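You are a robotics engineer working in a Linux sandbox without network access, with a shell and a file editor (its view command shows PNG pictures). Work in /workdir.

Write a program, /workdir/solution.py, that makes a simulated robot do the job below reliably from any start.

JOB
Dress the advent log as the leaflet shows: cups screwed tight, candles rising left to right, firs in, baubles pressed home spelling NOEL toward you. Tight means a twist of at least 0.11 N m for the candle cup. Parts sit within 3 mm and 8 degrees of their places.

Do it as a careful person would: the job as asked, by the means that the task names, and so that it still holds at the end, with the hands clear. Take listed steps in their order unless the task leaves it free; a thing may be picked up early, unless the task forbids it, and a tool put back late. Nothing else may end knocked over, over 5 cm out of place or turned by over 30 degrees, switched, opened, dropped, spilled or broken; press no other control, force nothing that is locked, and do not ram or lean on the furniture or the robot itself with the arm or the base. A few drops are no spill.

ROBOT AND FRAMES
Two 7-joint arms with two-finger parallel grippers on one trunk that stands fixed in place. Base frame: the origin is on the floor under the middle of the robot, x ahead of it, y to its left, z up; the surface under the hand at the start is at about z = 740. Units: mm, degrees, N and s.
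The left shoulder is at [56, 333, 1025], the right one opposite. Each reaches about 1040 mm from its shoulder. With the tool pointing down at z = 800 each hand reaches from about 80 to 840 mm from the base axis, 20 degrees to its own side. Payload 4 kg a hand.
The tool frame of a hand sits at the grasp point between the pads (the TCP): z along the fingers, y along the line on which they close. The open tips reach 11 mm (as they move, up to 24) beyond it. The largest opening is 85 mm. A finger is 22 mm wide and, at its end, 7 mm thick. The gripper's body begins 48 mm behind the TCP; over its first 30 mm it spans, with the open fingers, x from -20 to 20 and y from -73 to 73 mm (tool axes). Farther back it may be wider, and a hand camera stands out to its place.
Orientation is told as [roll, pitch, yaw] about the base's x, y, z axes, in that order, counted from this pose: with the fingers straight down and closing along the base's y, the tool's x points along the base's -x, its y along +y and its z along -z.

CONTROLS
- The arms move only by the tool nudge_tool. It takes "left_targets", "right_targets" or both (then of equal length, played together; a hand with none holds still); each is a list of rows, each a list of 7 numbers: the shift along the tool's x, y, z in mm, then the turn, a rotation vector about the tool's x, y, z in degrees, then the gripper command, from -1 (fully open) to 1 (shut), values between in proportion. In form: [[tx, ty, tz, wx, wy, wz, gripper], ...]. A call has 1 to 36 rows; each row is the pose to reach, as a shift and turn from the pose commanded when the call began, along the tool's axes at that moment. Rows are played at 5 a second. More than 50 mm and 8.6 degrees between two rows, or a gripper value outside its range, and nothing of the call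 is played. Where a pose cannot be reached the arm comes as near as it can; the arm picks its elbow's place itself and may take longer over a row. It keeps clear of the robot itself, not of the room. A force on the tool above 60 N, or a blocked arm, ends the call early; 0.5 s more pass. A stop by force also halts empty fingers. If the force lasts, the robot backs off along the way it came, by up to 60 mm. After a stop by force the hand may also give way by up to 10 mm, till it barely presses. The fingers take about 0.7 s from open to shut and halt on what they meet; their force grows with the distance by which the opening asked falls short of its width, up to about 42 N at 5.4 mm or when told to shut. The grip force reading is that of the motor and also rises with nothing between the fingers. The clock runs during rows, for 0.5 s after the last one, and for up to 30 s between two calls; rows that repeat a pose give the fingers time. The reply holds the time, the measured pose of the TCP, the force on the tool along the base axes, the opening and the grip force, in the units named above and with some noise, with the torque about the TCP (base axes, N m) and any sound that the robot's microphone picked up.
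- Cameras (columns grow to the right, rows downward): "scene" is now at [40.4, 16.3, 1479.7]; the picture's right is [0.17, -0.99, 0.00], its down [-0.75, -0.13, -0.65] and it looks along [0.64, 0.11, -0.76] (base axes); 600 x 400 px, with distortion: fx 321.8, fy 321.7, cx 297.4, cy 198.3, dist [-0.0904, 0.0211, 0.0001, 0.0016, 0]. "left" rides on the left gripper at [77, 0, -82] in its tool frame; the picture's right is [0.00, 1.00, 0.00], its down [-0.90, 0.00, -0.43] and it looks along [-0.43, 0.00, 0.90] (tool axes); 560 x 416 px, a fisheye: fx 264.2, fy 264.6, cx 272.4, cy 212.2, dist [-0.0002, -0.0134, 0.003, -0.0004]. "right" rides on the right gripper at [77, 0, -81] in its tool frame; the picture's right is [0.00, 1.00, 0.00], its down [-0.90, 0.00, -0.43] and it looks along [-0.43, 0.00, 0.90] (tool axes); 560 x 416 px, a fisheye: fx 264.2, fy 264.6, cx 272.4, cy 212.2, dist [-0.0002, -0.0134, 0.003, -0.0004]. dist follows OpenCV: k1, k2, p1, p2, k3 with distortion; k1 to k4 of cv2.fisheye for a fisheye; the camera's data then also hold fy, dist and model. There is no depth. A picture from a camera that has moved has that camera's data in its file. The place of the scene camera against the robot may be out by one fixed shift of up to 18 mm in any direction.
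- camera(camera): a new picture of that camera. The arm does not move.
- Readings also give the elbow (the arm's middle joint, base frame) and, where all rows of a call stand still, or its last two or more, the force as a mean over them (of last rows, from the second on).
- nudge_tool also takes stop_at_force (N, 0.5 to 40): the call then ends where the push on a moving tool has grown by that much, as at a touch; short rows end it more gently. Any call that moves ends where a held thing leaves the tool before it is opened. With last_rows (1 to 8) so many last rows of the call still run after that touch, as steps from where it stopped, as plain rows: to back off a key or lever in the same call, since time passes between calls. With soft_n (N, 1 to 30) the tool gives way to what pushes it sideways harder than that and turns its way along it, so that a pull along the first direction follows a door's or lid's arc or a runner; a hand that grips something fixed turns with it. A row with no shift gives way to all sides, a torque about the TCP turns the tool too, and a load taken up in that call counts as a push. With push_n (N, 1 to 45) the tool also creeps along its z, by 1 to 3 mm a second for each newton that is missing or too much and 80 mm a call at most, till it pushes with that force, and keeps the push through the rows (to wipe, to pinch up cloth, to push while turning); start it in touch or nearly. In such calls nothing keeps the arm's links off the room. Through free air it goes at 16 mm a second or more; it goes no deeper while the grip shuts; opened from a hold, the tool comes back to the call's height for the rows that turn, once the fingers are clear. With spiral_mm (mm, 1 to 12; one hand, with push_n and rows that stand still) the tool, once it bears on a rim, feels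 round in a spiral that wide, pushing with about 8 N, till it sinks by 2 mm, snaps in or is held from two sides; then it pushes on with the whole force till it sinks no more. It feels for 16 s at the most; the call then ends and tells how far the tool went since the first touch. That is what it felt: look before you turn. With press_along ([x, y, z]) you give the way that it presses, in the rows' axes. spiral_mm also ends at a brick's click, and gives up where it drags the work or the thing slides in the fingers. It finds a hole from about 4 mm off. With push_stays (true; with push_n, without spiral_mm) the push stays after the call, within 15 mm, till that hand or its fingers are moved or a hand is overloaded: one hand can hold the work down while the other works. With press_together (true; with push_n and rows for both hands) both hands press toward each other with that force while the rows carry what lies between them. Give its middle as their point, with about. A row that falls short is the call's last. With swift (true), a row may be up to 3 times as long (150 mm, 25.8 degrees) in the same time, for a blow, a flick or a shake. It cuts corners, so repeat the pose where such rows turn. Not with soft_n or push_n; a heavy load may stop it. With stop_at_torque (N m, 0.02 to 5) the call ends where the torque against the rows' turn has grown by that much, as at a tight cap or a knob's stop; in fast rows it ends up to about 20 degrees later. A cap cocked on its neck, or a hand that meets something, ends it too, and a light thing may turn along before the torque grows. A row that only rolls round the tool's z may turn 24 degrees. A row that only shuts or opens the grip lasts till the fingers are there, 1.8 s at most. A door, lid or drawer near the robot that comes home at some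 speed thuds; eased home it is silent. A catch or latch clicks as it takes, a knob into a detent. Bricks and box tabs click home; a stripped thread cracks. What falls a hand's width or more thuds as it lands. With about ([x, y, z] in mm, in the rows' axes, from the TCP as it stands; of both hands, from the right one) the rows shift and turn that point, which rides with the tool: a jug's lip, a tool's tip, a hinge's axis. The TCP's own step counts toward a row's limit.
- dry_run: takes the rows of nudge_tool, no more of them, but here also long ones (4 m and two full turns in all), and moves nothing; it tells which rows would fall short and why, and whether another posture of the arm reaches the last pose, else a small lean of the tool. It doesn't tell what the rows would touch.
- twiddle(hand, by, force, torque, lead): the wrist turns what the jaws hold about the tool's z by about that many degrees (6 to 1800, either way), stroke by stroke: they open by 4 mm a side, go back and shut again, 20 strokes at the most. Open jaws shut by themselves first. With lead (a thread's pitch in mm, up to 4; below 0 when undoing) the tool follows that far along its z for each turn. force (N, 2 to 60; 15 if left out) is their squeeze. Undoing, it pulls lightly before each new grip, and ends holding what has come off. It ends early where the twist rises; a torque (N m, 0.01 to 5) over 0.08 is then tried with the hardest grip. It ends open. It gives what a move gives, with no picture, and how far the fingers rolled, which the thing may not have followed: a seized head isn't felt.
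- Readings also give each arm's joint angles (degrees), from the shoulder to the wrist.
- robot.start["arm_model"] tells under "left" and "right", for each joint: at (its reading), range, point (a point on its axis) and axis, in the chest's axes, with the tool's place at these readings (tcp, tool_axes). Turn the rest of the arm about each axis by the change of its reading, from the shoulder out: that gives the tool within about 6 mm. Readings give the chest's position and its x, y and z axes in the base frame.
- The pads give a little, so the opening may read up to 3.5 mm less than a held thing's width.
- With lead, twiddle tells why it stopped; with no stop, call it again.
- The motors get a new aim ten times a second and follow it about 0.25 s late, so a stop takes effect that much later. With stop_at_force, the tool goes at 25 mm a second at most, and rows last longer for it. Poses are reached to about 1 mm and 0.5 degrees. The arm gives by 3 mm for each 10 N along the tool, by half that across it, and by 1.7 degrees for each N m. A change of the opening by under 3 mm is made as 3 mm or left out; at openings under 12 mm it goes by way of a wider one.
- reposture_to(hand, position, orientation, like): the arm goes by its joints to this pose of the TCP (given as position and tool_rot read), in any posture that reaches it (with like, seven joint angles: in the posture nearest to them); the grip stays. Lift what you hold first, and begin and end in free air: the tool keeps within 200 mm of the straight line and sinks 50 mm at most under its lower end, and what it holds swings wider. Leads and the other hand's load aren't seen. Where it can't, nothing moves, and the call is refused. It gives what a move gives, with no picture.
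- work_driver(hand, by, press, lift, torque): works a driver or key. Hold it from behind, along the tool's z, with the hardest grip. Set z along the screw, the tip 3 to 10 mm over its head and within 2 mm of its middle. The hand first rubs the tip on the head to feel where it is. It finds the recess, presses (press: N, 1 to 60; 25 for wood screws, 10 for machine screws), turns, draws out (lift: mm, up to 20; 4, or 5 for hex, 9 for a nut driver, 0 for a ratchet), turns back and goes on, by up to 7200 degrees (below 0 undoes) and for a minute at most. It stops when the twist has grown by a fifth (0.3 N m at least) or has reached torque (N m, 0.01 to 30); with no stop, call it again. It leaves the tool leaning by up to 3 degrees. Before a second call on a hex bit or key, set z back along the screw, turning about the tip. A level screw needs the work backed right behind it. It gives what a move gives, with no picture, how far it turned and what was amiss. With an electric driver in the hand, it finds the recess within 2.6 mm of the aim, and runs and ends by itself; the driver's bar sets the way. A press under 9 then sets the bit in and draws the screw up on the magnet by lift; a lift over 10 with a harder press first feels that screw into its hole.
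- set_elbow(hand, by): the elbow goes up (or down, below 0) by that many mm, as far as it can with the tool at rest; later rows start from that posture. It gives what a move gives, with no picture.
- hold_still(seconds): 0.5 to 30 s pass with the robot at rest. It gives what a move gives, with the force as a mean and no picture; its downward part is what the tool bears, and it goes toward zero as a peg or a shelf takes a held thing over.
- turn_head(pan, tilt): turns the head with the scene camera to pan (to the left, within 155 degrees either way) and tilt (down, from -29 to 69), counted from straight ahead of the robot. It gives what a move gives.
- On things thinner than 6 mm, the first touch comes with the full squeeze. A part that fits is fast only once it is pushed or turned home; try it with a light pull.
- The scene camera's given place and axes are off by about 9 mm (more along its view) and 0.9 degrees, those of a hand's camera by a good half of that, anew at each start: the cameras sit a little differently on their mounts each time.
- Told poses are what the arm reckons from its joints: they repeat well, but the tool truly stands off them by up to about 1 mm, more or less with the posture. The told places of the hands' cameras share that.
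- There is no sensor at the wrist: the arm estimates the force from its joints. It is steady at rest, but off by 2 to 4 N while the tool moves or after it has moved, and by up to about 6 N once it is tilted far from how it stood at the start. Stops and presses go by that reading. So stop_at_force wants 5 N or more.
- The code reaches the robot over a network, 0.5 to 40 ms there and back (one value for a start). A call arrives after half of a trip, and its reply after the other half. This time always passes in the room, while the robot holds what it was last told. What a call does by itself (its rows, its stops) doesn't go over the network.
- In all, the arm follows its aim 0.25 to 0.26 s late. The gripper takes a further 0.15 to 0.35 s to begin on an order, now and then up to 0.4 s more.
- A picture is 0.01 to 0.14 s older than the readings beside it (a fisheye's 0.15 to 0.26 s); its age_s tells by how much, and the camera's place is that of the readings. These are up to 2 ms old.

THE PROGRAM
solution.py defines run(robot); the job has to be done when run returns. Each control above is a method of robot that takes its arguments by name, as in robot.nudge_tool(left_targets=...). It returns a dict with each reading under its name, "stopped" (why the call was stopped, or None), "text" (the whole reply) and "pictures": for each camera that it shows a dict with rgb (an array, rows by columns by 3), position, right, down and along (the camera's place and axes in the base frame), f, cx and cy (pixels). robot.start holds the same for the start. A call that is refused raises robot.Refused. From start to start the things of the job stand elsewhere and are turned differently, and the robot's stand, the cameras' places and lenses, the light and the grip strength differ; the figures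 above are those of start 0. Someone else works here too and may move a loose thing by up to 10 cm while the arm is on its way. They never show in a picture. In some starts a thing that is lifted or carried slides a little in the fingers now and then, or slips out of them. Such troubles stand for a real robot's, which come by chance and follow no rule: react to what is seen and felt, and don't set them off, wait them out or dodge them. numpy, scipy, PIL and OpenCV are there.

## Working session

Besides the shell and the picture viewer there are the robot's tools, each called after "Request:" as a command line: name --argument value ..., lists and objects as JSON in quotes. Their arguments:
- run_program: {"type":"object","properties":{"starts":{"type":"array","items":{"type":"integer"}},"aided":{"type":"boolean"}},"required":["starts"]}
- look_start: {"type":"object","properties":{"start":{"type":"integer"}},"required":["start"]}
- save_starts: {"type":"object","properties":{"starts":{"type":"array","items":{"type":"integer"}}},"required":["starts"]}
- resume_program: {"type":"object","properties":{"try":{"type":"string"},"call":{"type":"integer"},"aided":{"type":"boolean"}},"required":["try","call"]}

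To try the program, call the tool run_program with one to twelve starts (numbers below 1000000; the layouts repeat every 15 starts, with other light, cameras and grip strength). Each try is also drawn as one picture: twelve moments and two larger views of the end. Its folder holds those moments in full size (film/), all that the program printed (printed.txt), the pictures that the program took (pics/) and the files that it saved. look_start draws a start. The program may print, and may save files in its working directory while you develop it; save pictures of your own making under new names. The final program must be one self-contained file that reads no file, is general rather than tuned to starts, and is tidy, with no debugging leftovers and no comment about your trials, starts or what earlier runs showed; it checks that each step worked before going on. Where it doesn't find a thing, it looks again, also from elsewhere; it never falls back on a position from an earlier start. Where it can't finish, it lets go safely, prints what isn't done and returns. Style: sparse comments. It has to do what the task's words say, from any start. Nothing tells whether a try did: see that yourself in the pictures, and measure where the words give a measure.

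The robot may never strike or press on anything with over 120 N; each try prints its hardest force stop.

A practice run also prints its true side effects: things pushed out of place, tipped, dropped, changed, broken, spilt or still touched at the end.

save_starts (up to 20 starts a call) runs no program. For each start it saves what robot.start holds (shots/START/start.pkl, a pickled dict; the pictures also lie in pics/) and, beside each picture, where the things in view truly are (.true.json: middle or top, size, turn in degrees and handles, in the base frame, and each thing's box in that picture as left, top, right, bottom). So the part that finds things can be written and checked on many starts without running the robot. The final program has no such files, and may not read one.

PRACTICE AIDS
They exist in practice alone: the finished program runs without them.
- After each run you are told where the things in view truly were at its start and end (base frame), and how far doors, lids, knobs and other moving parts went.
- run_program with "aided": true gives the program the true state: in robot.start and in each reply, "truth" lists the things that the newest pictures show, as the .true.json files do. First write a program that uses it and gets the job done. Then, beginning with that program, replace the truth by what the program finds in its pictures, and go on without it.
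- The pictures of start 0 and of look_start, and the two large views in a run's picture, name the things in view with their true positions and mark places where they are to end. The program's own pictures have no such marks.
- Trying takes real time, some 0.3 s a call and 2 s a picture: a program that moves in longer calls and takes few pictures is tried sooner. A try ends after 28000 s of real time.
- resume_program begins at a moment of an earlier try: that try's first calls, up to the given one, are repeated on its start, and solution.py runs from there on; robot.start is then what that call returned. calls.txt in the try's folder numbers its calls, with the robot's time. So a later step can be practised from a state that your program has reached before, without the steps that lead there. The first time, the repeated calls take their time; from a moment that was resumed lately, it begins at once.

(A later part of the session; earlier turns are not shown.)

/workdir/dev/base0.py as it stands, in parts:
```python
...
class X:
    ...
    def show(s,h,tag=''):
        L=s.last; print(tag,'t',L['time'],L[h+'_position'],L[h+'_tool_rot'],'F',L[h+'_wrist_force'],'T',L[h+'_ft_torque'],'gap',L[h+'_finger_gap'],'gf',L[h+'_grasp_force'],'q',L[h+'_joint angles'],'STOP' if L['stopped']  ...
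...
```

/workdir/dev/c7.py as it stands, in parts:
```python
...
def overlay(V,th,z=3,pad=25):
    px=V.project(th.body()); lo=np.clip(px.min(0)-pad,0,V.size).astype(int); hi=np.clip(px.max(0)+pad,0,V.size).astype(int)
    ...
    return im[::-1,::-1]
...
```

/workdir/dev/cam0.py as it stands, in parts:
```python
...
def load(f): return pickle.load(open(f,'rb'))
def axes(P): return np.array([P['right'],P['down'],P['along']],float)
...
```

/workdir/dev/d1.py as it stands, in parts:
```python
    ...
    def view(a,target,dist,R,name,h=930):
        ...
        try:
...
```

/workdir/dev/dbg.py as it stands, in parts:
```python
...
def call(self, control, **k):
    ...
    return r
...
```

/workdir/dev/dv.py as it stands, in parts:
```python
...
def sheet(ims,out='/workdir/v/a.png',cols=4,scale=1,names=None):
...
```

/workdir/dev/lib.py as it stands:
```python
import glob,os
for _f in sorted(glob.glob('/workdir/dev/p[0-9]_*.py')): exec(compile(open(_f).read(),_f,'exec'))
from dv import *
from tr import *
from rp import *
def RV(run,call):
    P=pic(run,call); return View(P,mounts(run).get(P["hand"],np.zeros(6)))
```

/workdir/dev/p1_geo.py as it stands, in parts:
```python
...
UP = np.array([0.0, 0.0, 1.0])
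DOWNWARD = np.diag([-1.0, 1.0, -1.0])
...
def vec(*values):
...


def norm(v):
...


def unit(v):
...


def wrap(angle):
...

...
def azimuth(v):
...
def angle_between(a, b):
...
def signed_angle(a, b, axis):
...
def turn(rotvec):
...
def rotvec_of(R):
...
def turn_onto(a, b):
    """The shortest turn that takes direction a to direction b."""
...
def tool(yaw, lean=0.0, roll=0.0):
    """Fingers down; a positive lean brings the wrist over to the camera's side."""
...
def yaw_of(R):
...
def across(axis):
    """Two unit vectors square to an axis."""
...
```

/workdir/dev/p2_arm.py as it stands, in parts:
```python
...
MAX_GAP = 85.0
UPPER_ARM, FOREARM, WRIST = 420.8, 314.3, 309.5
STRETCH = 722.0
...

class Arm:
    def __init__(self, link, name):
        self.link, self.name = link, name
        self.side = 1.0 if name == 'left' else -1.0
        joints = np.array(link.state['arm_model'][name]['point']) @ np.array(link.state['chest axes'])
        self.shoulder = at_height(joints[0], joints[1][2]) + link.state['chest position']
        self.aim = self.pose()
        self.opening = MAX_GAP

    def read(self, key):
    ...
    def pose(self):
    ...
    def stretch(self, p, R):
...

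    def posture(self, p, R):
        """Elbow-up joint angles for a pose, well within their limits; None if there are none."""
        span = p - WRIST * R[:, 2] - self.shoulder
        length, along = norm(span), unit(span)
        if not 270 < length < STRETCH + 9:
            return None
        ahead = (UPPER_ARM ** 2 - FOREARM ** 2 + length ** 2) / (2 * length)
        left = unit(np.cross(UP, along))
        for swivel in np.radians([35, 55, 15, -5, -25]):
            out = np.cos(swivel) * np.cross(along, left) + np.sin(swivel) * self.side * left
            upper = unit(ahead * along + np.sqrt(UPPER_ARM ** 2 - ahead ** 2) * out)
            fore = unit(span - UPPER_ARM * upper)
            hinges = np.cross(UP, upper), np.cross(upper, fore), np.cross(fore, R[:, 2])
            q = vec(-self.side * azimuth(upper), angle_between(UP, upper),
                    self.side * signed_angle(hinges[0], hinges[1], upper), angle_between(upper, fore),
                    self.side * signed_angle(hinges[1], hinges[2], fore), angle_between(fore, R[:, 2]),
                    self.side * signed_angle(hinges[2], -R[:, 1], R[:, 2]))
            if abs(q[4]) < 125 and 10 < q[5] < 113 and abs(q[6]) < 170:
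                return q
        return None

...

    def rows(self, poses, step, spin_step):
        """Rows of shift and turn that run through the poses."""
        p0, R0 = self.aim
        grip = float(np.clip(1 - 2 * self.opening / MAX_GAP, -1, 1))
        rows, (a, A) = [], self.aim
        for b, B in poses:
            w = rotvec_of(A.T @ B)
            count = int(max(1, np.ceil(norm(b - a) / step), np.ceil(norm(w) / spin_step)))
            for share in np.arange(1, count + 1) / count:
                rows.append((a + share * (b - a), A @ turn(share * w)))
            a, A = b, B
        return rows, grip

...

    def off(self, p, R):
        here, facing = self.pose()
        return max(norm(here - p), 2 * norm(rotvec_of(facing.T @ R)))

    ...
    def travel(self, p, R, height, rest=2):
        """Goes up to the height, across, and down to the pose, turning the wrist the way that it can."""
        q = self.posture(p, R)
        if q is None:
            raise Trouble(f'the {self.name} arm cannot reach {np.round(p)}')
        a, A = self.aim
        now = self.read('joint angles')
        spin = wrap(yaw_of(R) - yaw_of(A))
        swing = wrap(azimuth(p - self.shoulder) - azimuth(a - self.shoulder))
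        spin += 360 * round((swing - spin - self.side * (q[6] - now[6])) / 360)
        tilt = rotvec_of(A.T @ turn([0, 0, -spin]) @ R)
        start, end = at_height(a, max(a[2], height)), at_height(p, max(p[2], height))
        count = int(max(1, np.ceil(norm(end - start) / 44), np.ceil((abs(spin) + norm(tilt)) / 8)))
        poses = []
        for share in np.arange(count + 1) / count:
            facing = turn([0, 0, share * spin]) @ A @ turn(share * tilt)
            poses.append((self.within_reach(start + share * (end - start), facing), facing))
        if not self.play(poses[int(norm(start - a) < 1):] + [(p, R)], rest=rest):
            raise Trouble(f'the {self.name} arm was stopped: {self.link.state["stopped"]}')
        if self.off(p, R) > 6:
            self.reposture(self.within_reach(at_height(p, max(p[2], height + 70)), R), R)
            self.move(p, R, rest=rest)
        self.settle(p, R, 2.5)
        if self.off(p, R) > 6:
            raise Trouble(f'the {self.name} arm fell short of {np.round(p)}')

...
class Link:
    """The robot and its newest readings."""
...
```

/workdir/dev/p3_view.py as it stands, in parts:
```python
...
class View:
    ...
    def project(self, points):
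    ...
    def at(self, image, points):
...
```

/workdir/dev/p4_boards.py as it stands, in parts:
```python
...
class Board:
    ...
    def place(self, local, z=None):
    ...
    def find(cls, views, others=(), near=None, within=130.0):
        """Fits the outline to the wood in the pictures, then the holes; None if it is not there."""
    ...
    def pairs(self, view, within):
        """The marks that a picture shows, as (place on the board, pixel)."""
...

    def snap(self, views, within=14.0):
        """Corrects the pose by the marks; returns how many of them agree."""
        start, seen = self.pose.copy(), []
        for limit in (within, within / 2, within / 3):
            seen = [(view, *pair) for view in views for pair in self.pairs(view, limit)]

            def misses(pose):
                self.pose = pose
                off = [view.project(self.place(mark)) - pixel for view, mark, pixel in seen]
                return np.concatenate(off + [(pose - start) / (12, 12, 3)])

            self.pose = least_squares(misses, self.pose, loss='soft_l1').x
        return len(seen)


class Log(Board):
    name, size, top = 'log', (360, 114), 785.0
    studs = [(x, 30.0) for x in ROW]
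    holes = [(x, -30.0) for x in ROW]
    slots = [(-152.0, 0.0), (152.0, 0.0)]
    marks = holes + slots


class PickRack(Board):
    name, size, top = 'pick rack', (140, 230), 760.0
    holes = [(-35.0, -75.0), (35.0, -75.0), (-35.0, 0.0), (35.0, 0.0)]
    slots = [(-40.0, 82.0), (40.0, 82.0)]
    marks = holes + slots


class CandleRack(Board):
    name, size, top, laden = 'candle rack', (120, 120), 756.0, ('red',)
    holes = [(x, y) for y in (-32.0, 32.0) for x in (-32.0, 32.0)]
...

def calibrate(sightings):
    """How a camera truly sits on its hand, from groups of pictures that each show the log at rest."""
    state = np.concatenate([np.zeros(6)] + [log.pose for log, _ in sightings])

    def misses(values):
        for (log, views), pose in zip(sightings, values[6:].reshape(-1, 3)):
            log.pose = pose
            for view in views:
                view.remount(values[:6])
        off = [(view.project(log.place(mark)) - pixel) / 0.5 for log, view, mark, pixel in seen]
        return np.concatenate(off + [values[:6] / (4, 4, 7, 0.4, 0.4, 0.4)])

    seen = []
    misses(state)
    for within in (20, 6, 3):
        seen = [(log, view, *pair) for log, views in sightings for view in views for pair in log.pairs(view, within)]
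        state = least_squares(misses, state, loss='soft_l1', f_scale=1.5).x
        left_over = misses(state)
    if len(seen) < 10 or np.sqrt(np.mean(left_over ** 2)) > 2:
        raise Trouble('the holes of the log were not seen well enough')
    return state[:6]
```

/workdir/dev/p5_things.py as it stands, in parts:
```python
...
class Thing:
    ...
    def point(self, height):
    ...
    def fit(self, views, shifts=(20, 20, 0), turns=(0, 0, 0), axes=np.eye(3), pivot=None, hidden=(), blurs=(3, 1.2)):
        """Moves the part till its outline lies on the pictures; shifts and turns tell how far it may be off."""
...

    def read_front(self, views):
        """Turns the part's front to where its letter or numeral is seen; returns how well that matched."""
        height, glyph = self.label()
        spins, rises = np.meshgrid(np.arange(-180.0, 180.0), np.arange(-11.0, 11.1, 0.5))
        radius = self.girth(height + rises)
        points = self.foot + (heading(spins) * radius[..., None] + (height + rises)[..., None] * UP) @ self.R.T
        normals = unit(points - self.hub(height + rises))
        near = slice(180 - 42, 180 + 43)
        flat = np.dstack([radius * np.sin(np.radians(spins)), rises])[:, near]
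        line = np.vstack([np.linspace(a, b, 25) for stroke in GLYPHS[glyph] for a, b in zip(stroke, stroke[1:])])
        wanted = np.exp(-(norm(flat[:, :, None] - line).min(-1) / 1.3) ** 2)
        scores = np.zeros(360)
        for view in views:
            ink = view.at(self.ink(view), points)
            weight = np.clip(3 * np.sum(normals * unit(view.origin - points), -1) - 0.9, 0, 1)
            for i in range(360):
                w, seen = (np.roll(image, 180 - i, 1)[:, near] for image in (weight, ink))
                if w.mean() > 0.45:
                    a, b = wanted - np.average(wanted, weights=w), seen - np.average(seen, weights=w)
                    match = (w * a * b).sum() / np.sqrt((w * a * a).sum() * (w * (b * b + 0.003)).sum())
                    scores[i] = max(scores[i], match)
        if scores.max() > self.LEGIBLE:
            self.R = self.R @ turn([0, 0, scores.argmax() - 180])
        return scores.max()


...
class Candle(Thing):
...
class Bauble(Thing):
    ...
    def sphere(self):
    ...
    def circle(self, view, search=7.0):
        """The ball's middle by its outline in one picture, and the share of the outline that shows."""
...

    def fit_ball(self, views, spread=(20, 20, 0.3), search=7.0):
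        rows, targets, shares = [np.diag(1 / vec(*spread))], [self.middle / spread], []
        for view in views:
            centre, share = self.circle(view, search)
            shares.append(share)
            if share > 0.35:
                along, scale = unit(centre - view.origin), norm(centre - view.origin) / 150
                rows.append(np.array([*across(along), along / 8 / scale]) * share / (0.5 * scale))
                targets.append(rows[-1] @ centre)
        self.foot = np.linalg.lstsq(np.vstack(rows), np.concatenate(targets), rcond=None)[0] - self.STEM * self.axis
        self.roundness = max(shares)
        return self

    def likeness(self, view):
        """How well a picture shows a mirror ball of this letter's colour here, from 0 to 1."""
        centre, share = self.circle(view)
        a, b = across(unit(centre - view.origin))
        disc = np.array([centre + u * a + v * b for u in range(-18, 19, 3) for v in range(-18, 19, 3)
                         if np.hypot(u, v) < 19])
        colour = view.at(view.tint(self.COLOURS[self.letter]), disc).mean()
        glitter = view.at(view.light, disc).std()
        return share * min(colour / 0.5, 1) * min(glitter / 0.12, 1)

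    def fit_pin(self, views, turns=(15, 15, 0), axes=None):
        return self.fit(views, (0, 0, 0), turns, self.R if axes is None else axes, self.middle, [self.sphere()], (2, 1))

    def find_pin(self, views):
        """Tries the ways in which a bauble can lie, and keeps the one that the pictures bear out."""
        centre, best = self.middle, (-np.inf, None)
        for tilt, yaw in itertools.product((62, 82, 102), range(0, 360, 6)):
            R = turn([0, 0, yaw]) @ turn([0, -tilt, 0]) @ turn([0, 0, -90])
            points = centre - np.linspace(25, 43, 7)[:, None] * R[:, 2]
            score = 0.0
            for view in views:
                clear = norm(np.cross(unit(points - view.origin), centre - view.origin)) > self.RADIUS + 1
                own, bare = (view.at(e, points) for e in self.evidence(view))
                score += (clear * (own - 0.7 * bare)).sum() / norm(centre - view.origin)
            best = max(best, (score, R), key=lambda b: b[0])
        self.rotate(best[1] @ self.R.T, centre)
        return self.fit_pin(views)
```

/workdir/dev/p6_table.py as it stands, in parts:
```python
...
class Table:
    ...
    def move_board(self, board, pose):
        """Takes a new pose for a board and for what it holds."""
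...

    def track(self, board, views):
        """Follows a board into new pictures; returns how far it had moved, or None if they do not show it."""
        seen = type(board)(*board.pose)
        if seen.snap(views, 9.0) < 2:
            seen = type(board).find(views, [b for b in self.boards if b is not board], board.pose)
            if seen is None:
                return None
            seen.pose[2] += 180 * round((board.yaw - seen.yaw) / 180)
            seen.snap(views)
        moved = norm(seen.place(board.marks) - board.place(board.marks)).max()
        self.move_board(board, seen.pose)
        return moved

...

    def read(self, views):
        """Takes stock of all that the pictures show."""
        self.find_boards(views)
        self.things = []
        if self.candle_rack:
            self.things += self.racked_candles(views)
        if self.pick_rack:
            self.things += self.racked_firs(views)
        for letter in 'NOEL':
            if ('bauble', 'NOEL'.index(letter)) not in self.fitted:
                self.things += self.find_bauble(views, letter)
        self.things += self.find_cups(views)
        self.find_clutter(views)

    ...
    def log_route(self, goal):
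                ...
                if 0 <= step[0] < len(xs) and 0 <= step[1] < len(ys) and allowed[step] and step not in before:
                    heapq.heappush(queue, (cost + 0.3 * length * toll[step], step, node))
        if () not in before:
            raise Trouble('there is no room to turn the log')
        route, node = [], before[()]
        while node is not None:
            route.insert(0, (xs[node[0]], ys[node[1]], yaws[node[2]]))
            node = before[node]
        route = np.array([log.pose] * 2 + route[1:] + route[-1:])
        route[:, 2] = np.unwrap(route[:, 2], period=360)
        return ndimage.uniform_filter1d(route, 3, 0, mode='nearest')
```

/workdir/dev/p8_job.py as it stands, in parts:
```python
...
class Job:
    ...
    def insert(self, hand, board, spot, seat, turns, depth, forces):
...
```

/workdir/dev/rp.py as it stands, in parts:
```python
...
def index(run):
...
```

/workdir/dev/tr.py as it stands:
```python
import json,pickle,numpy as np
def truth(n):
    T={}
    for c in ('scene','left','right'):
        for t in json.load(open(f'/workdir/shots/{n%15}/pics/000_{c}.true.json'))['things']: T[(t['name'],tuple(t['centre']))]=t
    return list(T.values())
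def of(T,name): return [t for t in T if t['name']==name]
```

View /workdir/v/a.png

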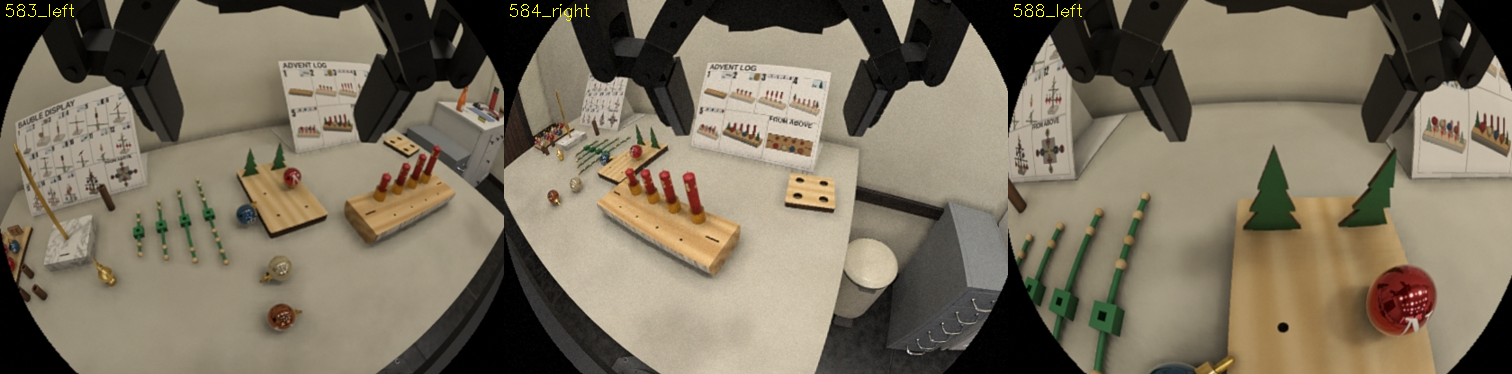

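```bash
cd /workdir/dev; mkdir -p old1; cp p*_*.py dbg.py old1/; python3 - <<'E'
import re
def sub(f,a,b,n=1):
    s=open(f).read(); assert s.count(a)>=1,(f,a); open(f,'w').write(s.replace(a,b,n))
def between(f,a,b,new):
    s=open(f).read(); i=s.index(a); j=s.index(b,i) if b else len(s); open(f,'w').write(s[:i]+new+s[j:])

# ---- arm
between('p2_arm.py','    def posture(self','    def rows(', '''    def elbow(self, p, R, swivel=35.0):
        span = p - WRIST * R[:, 2] - self.shoulder
        length, along = min(norm(span), STRETCH + 9), unit(span)
        ahead = (UPPER_ARM ** 2 - FOREARM ** 2 + length ** 2) / (2 * length)
        out = turn(-self.side * swivel * along) @ across(along)[1]
        return self.shoulder + ahead * along - np.sqrt(UPPER_ARM ** 2 - ahead ** 2) * out

    def posture(self, p, R):
        """Elbow-up joint angles for a pose, well within their limits; None if there are none."""
        if not 270 < self.stretch(p, R) < STRETCH + 9:
            return None
        for swivel in (35, 55, 15, -5, -25):
            elbow = self.elbow(p, R, swivel)
            upper, fore = unit(elbow - self.shoulder), unit(p - WRIST * R[:, 2] - elbow)
            hinges = np.cross(UP, upper), np.cross(upper, fore), np.cross(fore, R[:, 2])
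            q = vec(-self.side * azimuth(upper), angle_between(UP, upper),
                    self.side * signed_angle(hinges[0], hinges[1], upper), angle_between(upper, fore),
                    self.side * signed_angle(hinges[1], hinges[2], fore), angle_between(fore, R[:, 2]),
                    self.side * signed_angle(hinges[2], -R[:, 1], R[:, 2]))
            if abs(q[4]) < 125 and 10 < q[5] < 113 and abs(q[6]) < 170:
                return q
        return None

    def reaches(self, p, R):
        return self.posture(p, R) is not None

    def balls(self, p, R, gap):
        """The hand and the forearm as rows of middle and radius."""
        finger = gap / 2 + 5
        hand = np.array([(0, finger, 0, 20), (0, -finger, 0, 20), (0, 48, -52, 27), (0, -48, -52, 27), (0, 0, -62, 32),
                         (72, 0, -84, 36), (0, 0, -105, 48), (0, 0, -165, 62), (0, 0, -235, 55)], float)
        hand[:, :3] = p + hand[:, :3] @ R.T
        forearm = np.linspace(p - WRIST * R[:, 2], self.elbow(p, R), 5)
        return np.vstack([hand, np.column_stack([forearm, np.full(5, 54)])])

''')
between('p2_arm.py','    def rows(','    def off(', '''    def rows(self, poses):
        p0, R0 = self.aim
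        grip = float(np.clip(1 - 2 * self.opening / MAX_GAP, -1, 1))
        return [[*map(float, R0.T @ (p - p0)), *map(float, rotvec_of(R0.T @ R)), grip] for p, R in poses]

    def play(self, poses, step=45.0, rest=1, **options):
        """Runs through the poses; True if nothing stopped the arm."""
        way = [self.aim]
        for b, B in poses:
            a, A = way[-1]
            w = rotvec_of(A.T @ B)
            count = int(max(1, np.ceil(norm(b - a) / step), np.ceil(norm(w) / 8.2)))
            way += [(a + share * (b - a), A @ turn(share * w)) for share in np.arange(1, count + 1) / count]
        way = way[1:] + way[-1:] * rest
        while way:
            count = next((i for i, (_, R) in enumerate(way[:36]) if norm(rotvec_of(self.aim[1].T @ R)) > 170), 36)
            part, way = way[:count], way[count:]
            reply = self.link.call('nudge_tool', **{f'{self.name}_targets': self.rows(part)}, **options)
            if reply['stopped'] or 'push_n' in options:
                self.aim = self.pose()
                return not reply['stopped']
            self.aim = part[-1]
        (p, R), (here, facing) = self.aim, self.pose()
        share = 1.0 if self.off(p, R) > 4 else 0.25
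        self.aim = p + share * (here - p), R @ turn(share * rotvec_of(R.T @ facing))
        return True

''')
sub('p2_arm.py','''        spin = wrap(yaw_of(R) - yaw_of(A))
''','''        tilt = rotvec_of(turn_onto(A[:, 2], R[:, 2]))
        spin = signed_angle(turn(tilt) @ A[:, 1], R[:, 1], -R[:, 2])
''')
sub('p2_arm.py','''        tilt = rotvec_of(A.T @ turn([0, 0, -spin]) @ R)
''','')
sub('p2_arm.py','facing = turn([0, 0, share * spin]) @ A @ turn(share * tilt)','facing = turn(share * tilt) @ A @ turn([0, 0, -share * spin])')
sub('p2_arm.py','np.ceil((abs(spin) + norm(tilt)) / 8)','np.ceil(np.hypot(spin, norm(tilt)) / 8)')
sub('p2_arm.py','''class Arm:
''','''def apart(balls, others):
    return (norm(balls[:, None, :3] - others[:, :3]) - balls[:, 3:] - others[:, 3]).min()


class Arm:
''')

# ---- boards
between('p4_boards.py','    def snap(self','class Log(', '''    def snap(self, views, within=14.0, spot=None):
        """Corrects the pose by the marks, most by those near a spot; returns how many of them agree."""
        start, seen = self.pose.copy(), []
        for limit in (within, within / 2, within / 3):
            seen = [(view, *pair) for view in views for pair in self.pairs(view, limit)]
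            weights = [1 if spot is None else 120 / (40 + norm(vec(*mark) - spot)) for _, mark, _ in seen]

            def misses(pose):
                self.pose = pose
                off = [w * (view.project(self.place(mark)) - pixel) for w, (view, mark, pixel) in zip(weights, seen)]
                return np.concatenate(off + [(pose - start) / (12, 12, 1.5)])

            self.pose = least_squares(misses, self.pose, loss='soft_l1').x
        return len(seen)

    def anchor(self, view, spot):
        """Shifts a picture's camera so that the picture agrees with the board around a spot."""
        seen = type(self)(*self.pose)
        seen.snap([view], 7.0, spot)
        view.origin = view.origin + self.place(spot) - seen.place(spot)
        return view


''')
sub('p4_boards.py','''    marks = holes + slots


class PickRack''','''    marks = holes + slots

    def find_front(self, views):
        """Tells the row of holes from the row of studs by its darker spots."""
        patch = np.mgrid[-13:14, -13:14].reshape(2, -1).T
        darkest = [sum(view.at(view.light, self.place(spot + patch)).min() for view in views for spot in row)
                   for row in (self.holes, self.studs)]
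        if darkest[1] < darkest[0]:
            self.pose = vec(*self.pose[:2], wrap(self.yaw + 180))


class PickRack''')
sub('p4_boards.py','''def calibrate(sightings):''','''class Seat:
    """A place on a board: the height of its mouth over the board, and how far a part's foot goes in."""

    def __init__(self, board, spot, mouth, depth):
        self.board, self.spot, self.mouth, self.depth = board, spot, mouth, depth

    @property
    def foot(self):
        return self.board.place(self.spot, self.board.top + self.mouth - self.depth)


def calibrate(sightings):''')

# ---- table
between('p6_table.py','    def track(self','    def read(self','''    def track(self, board, view, spot=None):
        """Follows a board into a close picture; returns how far it had moved, or None if it does not show."""
        seen = type(board)(*board.pose)
        if not seen.snap([view], 8.0, spot):
            return None
        moved = norm(seen.place(board.marks) - board.place(board.marks)).min()
        self.move_board(board, seen.pose)
        return moved

    def find_boards(self, views):
        found = []
        for kind, old in zip((Log, PickRack, CandleRack), (self.log, self.pick_rack, self.candle_rack)):
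            board = kind.find(views, [b for b in found if b])
            if board and old:
                if kind is Log:
                    board.pose[2] += 180 * round((old.yaw - board.yaw) / 180)
                    board.snap(views)
                if kind is not Log or norm((board.pose - old.pose) * (1, 1, 2)) > 6:
                    self.move_board(old, board.pose)
            found.append(old or board)
        self.log, self.pick_rack, self.candle_rack = found

''')
sub('p6_table.py',"np.array([log.pose] * 2 + route[1:] + route[-1:])","np.array([log.pose] * 2 + route[1:] + route[-1:])")
E
python3 - <<'E'
import sys; sys.path.insert(0,'/workdir/dev')
import os; os.chdir('/workdir/dev')
from lib import *
import pickle
st=pickle.load(open('/workdir/shots/0/start.pkl','rb'))
class Rb: start=st
new=[Arm(Link(Rb),h) for h in('left','right')]
g={}
for f in ('old1/p1_geo.py','old1/p2_arm.py'): exec(open(f).read(),g)
old=[g['Arm'](g['Link'](Rb),h) for h in('left','right')]
for a,b in zip(new,old):
    for p,R in ((vec(500,100,850),tool(30,20)),(vec(600,-200,800),tool(-80,-20))): print(a.posture(p,R),b.posture(p,R),sep='\n')
E
```

```text
[  6.48600621  44.65217784 -52.19617497 103.30446381  64.69683968
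  62.37911755  60.92253808]
[  6.48600621  44.65217784 -52.19617497 103.30446381  64.69683968
  62.37911755  60.92253808]
None
None
[ 20.35504265  49.15040164 -47.69569088  89.74434602  60.85733061
  48.11521188 118.41497258]
[ 20.35504265  49.15040164 -47.69569088  89.74434602  60.85733061
  48.11521188 118.41497258]
[-19.55711221  56.85329176 -42.86766501  81.09674059  18.57176081
  53.02384646  80.82518858]
[-19.55711221  56.85329176 -42.86766501  81.09674059  18.57176081
  53.02384646  80.82518858]
```

```bash
cd /workdir/dev; python3 - <<'E'
def sub(f,a,b,n=1):
    s=open(f).read(); assert s.count(a)>=1,(f,a); open(f,'w').write(s.replace(a,b,n))
def between(f,a,b,new):
    s=open(f).read(); i=s.index(a); j=s.index(b,i) if b else len(s); open(f,'w').write(s[:i]+new+s[j:])
f='p5_things.py'
sub(f,'''    def read_front(self, views):''','''    def refit(self, views, p, R, hidden):
        """Measures the part between the pads of a tool, which let it slide and swing only in their plane."""
        return self.fit(views, (5, 0.4, 5), (1, 8, 1), R, p, hidden)

    def read_front(self, views):''')
between(f,'    def fit_ball(self','    def likeness(','''    def fit_ball(self, views, spread=(20, 20, 0.3), axes=np.eye(3)):
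        rows, shares = [axes.T / vec(*spread)[:, None]], []
        targets = [rows[0] @ self.middle]
        for view in views:
            centre, share = self.circle(view)
            shares.append(share)
            if share > 0.35:
                along, scale = unit(centre - view.origin), norm(centre - view.origin) / 150
                rows.append(np.array([*across(along), along / 6 / scale]) * share / (0.5 * scale))
                targets.append(rows[-1] @ centre)
        self.foot = np.linalg.lstsq(np.vstack(rows), np.concatenate(targets), rcond=None)[0] - self.STEM * self.axis
        self.roundness = max(shares)
        return self

''')
between(f,'    def fit_pin(self','    def find_pin(','''    def fit_pin(self, views, hidden=()):
        return self.fit(views, (0, 0, 0), (15, 15, 0), self.R, self.middle, [self.sphere(), *hidden], (2, 1))

    def refit(self, views, p, R, hidden):
        return self.fit_ball(views, (5, 0.4, 5), R).fit_pin(views, hidden)

''')
E
cat > f2.py <<'E'
from lib import *
from c7 import overlay
np.set_printoptions(precision=1,suppress=True,linewidth=200)
def toolpose(P):
    S=json.load(open('/workdir/start0/pics/000_%s.json'%P['hand'])); st=pickle.load(open('/workdir/shots/0/start.pkl','rb'))
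    R0=Rotation.from_euler('xyz',st[P['hand']+'_tool_rot'],degrees=True).as_matrix()@DOWNWARD; p0=np.array(st[P['hand']+'_position'])
    A0=np.array([S['right'],S['down'],S['along']])@R0; c0=(S['position']-p0)@R0
    R=np.array([P['right'],P['down'],P['along']]).T@A0
    u,_,v=np.linalg.svd(R); R=u@v
    return P['position']-R@c0,R
if __name__=='__main__':
  ims=[]
  for run,rows in (('011_start16',[(239,107),(262,92),(286,77),(309,62),(442,'N'),(466,'O'),(474,'O'),(548,'E'),(556,'E'),(621,'L'),(628,'L'),(720,'L'),(726,'L')]),('011_start20',[(445,107),(470,92),(493,77),(517,62),(630,'N'),(655,'O'),(671,'O'),(713,'E'),(775,'E'),(782,'E'),(820,'L'),(835,'L')])):
    L={int(re.match(r'\[(\d+)',l)[1]):l.strip() for l in open(f'/workdir/runs/{run}/printed.txt') if ' hold ' in l}
    for c,k in rows:
        V=RV(run,c); p,R=toolpose(V.picture); yaw=float(re.search(r'yaw (\S+)/',L[c])[1]); F=turn([0,0,yaw-90])
        th=Bauble(p+7*R[:,2],k,F) if isinstance(k,str) else Candle(p-(k-15)*UP,F,k)
        m0=th.point(th.length/2); th.refit([V],p,R,[]); r=th.read_front([V])
        print(run[-2:],c,k,'moved',m0-th.point(th.length/2),'tilt %.1f'%th.tilt,'m %.2f c %.2f'%(th.match,th.cover),'round %.2f'%getattr(th,'roundness',0),'read %.2f %.0f'%(r,wrap(azimuth(th.front)+90)),'|',L[c].split('hold')[1])
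        ims.append(overlay(V,th,pad=10))
  sheet(ims,cols=9,scale=0.62)
E
python3 f2.py
```

```text
16 239 107 moved [ 2.8  0.6 -1.4] tilt 3.6 m 0.98 c 0.83 round 0.00 read 0.35 -90 |  err [ 0.2 -0.3 -0.4] tilt 0/1 yaw -90/-90 gap 21.9
16 262 92 moved [ 2.3  0.3 -1.6] tilt 3.9 m 0.99 c 0.82 round 0.00 read 0.15 -90 |  err [-0.2 -0.8  0.3] tilt 0/1 yaw -90/-91 gap 21.9
16 286 77 moved [ 4.5  0.  -5.2] tilt 2.8 m 0.94 c 0.75 round 0.00 read 0.81 -85 |  err [ 0.  -1.  -0.2] tilt 0/0 yaw -90/-84 gap 21.6
16 309 62 moved [ 4.4  0.2 -2.8] tilt 9.2 m 0.97 c 0.79 round 0.00 read 0.41 -91 |  err [ 0.1 -1.  -0.2] tilt 0/0 yaw -91/-99 gap 21.6
16 442 N moved [-1.8  0.3  0.2] tilt 4.1 m 0.77 c 0.48 round 1.00 read 0.66 -91 |  err [-0.7 -0.2  0. ] tilt 0/0 yaw -90/-90 gap 44.9
16 466 O moved [-0.1  2.1 -1.6] tilt 2.6 m 0.89 c 0.57 round 0.97 read 0.19 -90 |  err [0.2 0.3 0.2] tilt 0/3 yaw -90/-90 gap 44.4
16 474 O moved [-0.   1.9 -2.1] tilt 11.9 m 0.90 c 0.72 round 0.97 read 0.12 -90 |  err [-0.   1.8 -1.6] tilt 0/10 yaw -90/-90 gap 44.4
16 548 E moved [-0.2 -1.1  0.2] tilt 7.4 m 0.89 c 0.66 round 1.00 read 0.00 -91 |  err [-0.2  0.6 -0.2] tilt 0/3 yaw -91/-116 gap 44.9
16 556 E moved [-0.3  0.2 -0.6] tilt 14.1 m 0.89 c 0.76 round 1.00 read 0.05 -91 |  err [ 0.4  2.1 -0.9] tilt 0/11 yaw -91/-116 gap 44.4
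16 621 L moved [-0.3 -1.1  0.6] tilt 4.8 m 0.89 c 0.64 round 1.00 read 0.05 -90 |  err [ 0.7  0.5 -0.2] tilt 0/2 yaw -90/-91 gap 44.9
16 628 L moved [-0.1 -0.7 -0.4] tilt 8.5 m 0.90 c 0.70 round 1.00 read 0.12 -90 |  err [ 0.4  1.5 -1.2] tilt 0/5 yaw -90/-91 gap 44.4Traceback (most recent call last):
  File "/workdir/dev/f2.py", line 16, in <module>
    V=RV(run,c); p,R=toolpose(V.picture); yaw=float(re.search(r'yaw (\S+)/',L[c])[1]); F=turn([0,0,yaw-90])
  File "/workdir/dev/lib.py", line 7, in RV
    P=pic(run,call); return View(P,mounts(run).get(P["hand"],np.zeros(6)))
  File "/workdir/dev/rp.py", line 11, in pic
    f=pfile(run,call); P=json.load(open(f[:-4]+'.json')); P={k:(np.array(v) if isinstance(v,list) else v) for k,v in P.items()}
  File "/workdir/dev/rp.py", line 9, in pfile
    def pfile(run,call): return index(run)[call]
                                ~~~~~~~~~~^^^^^^
KeyError: 720
```

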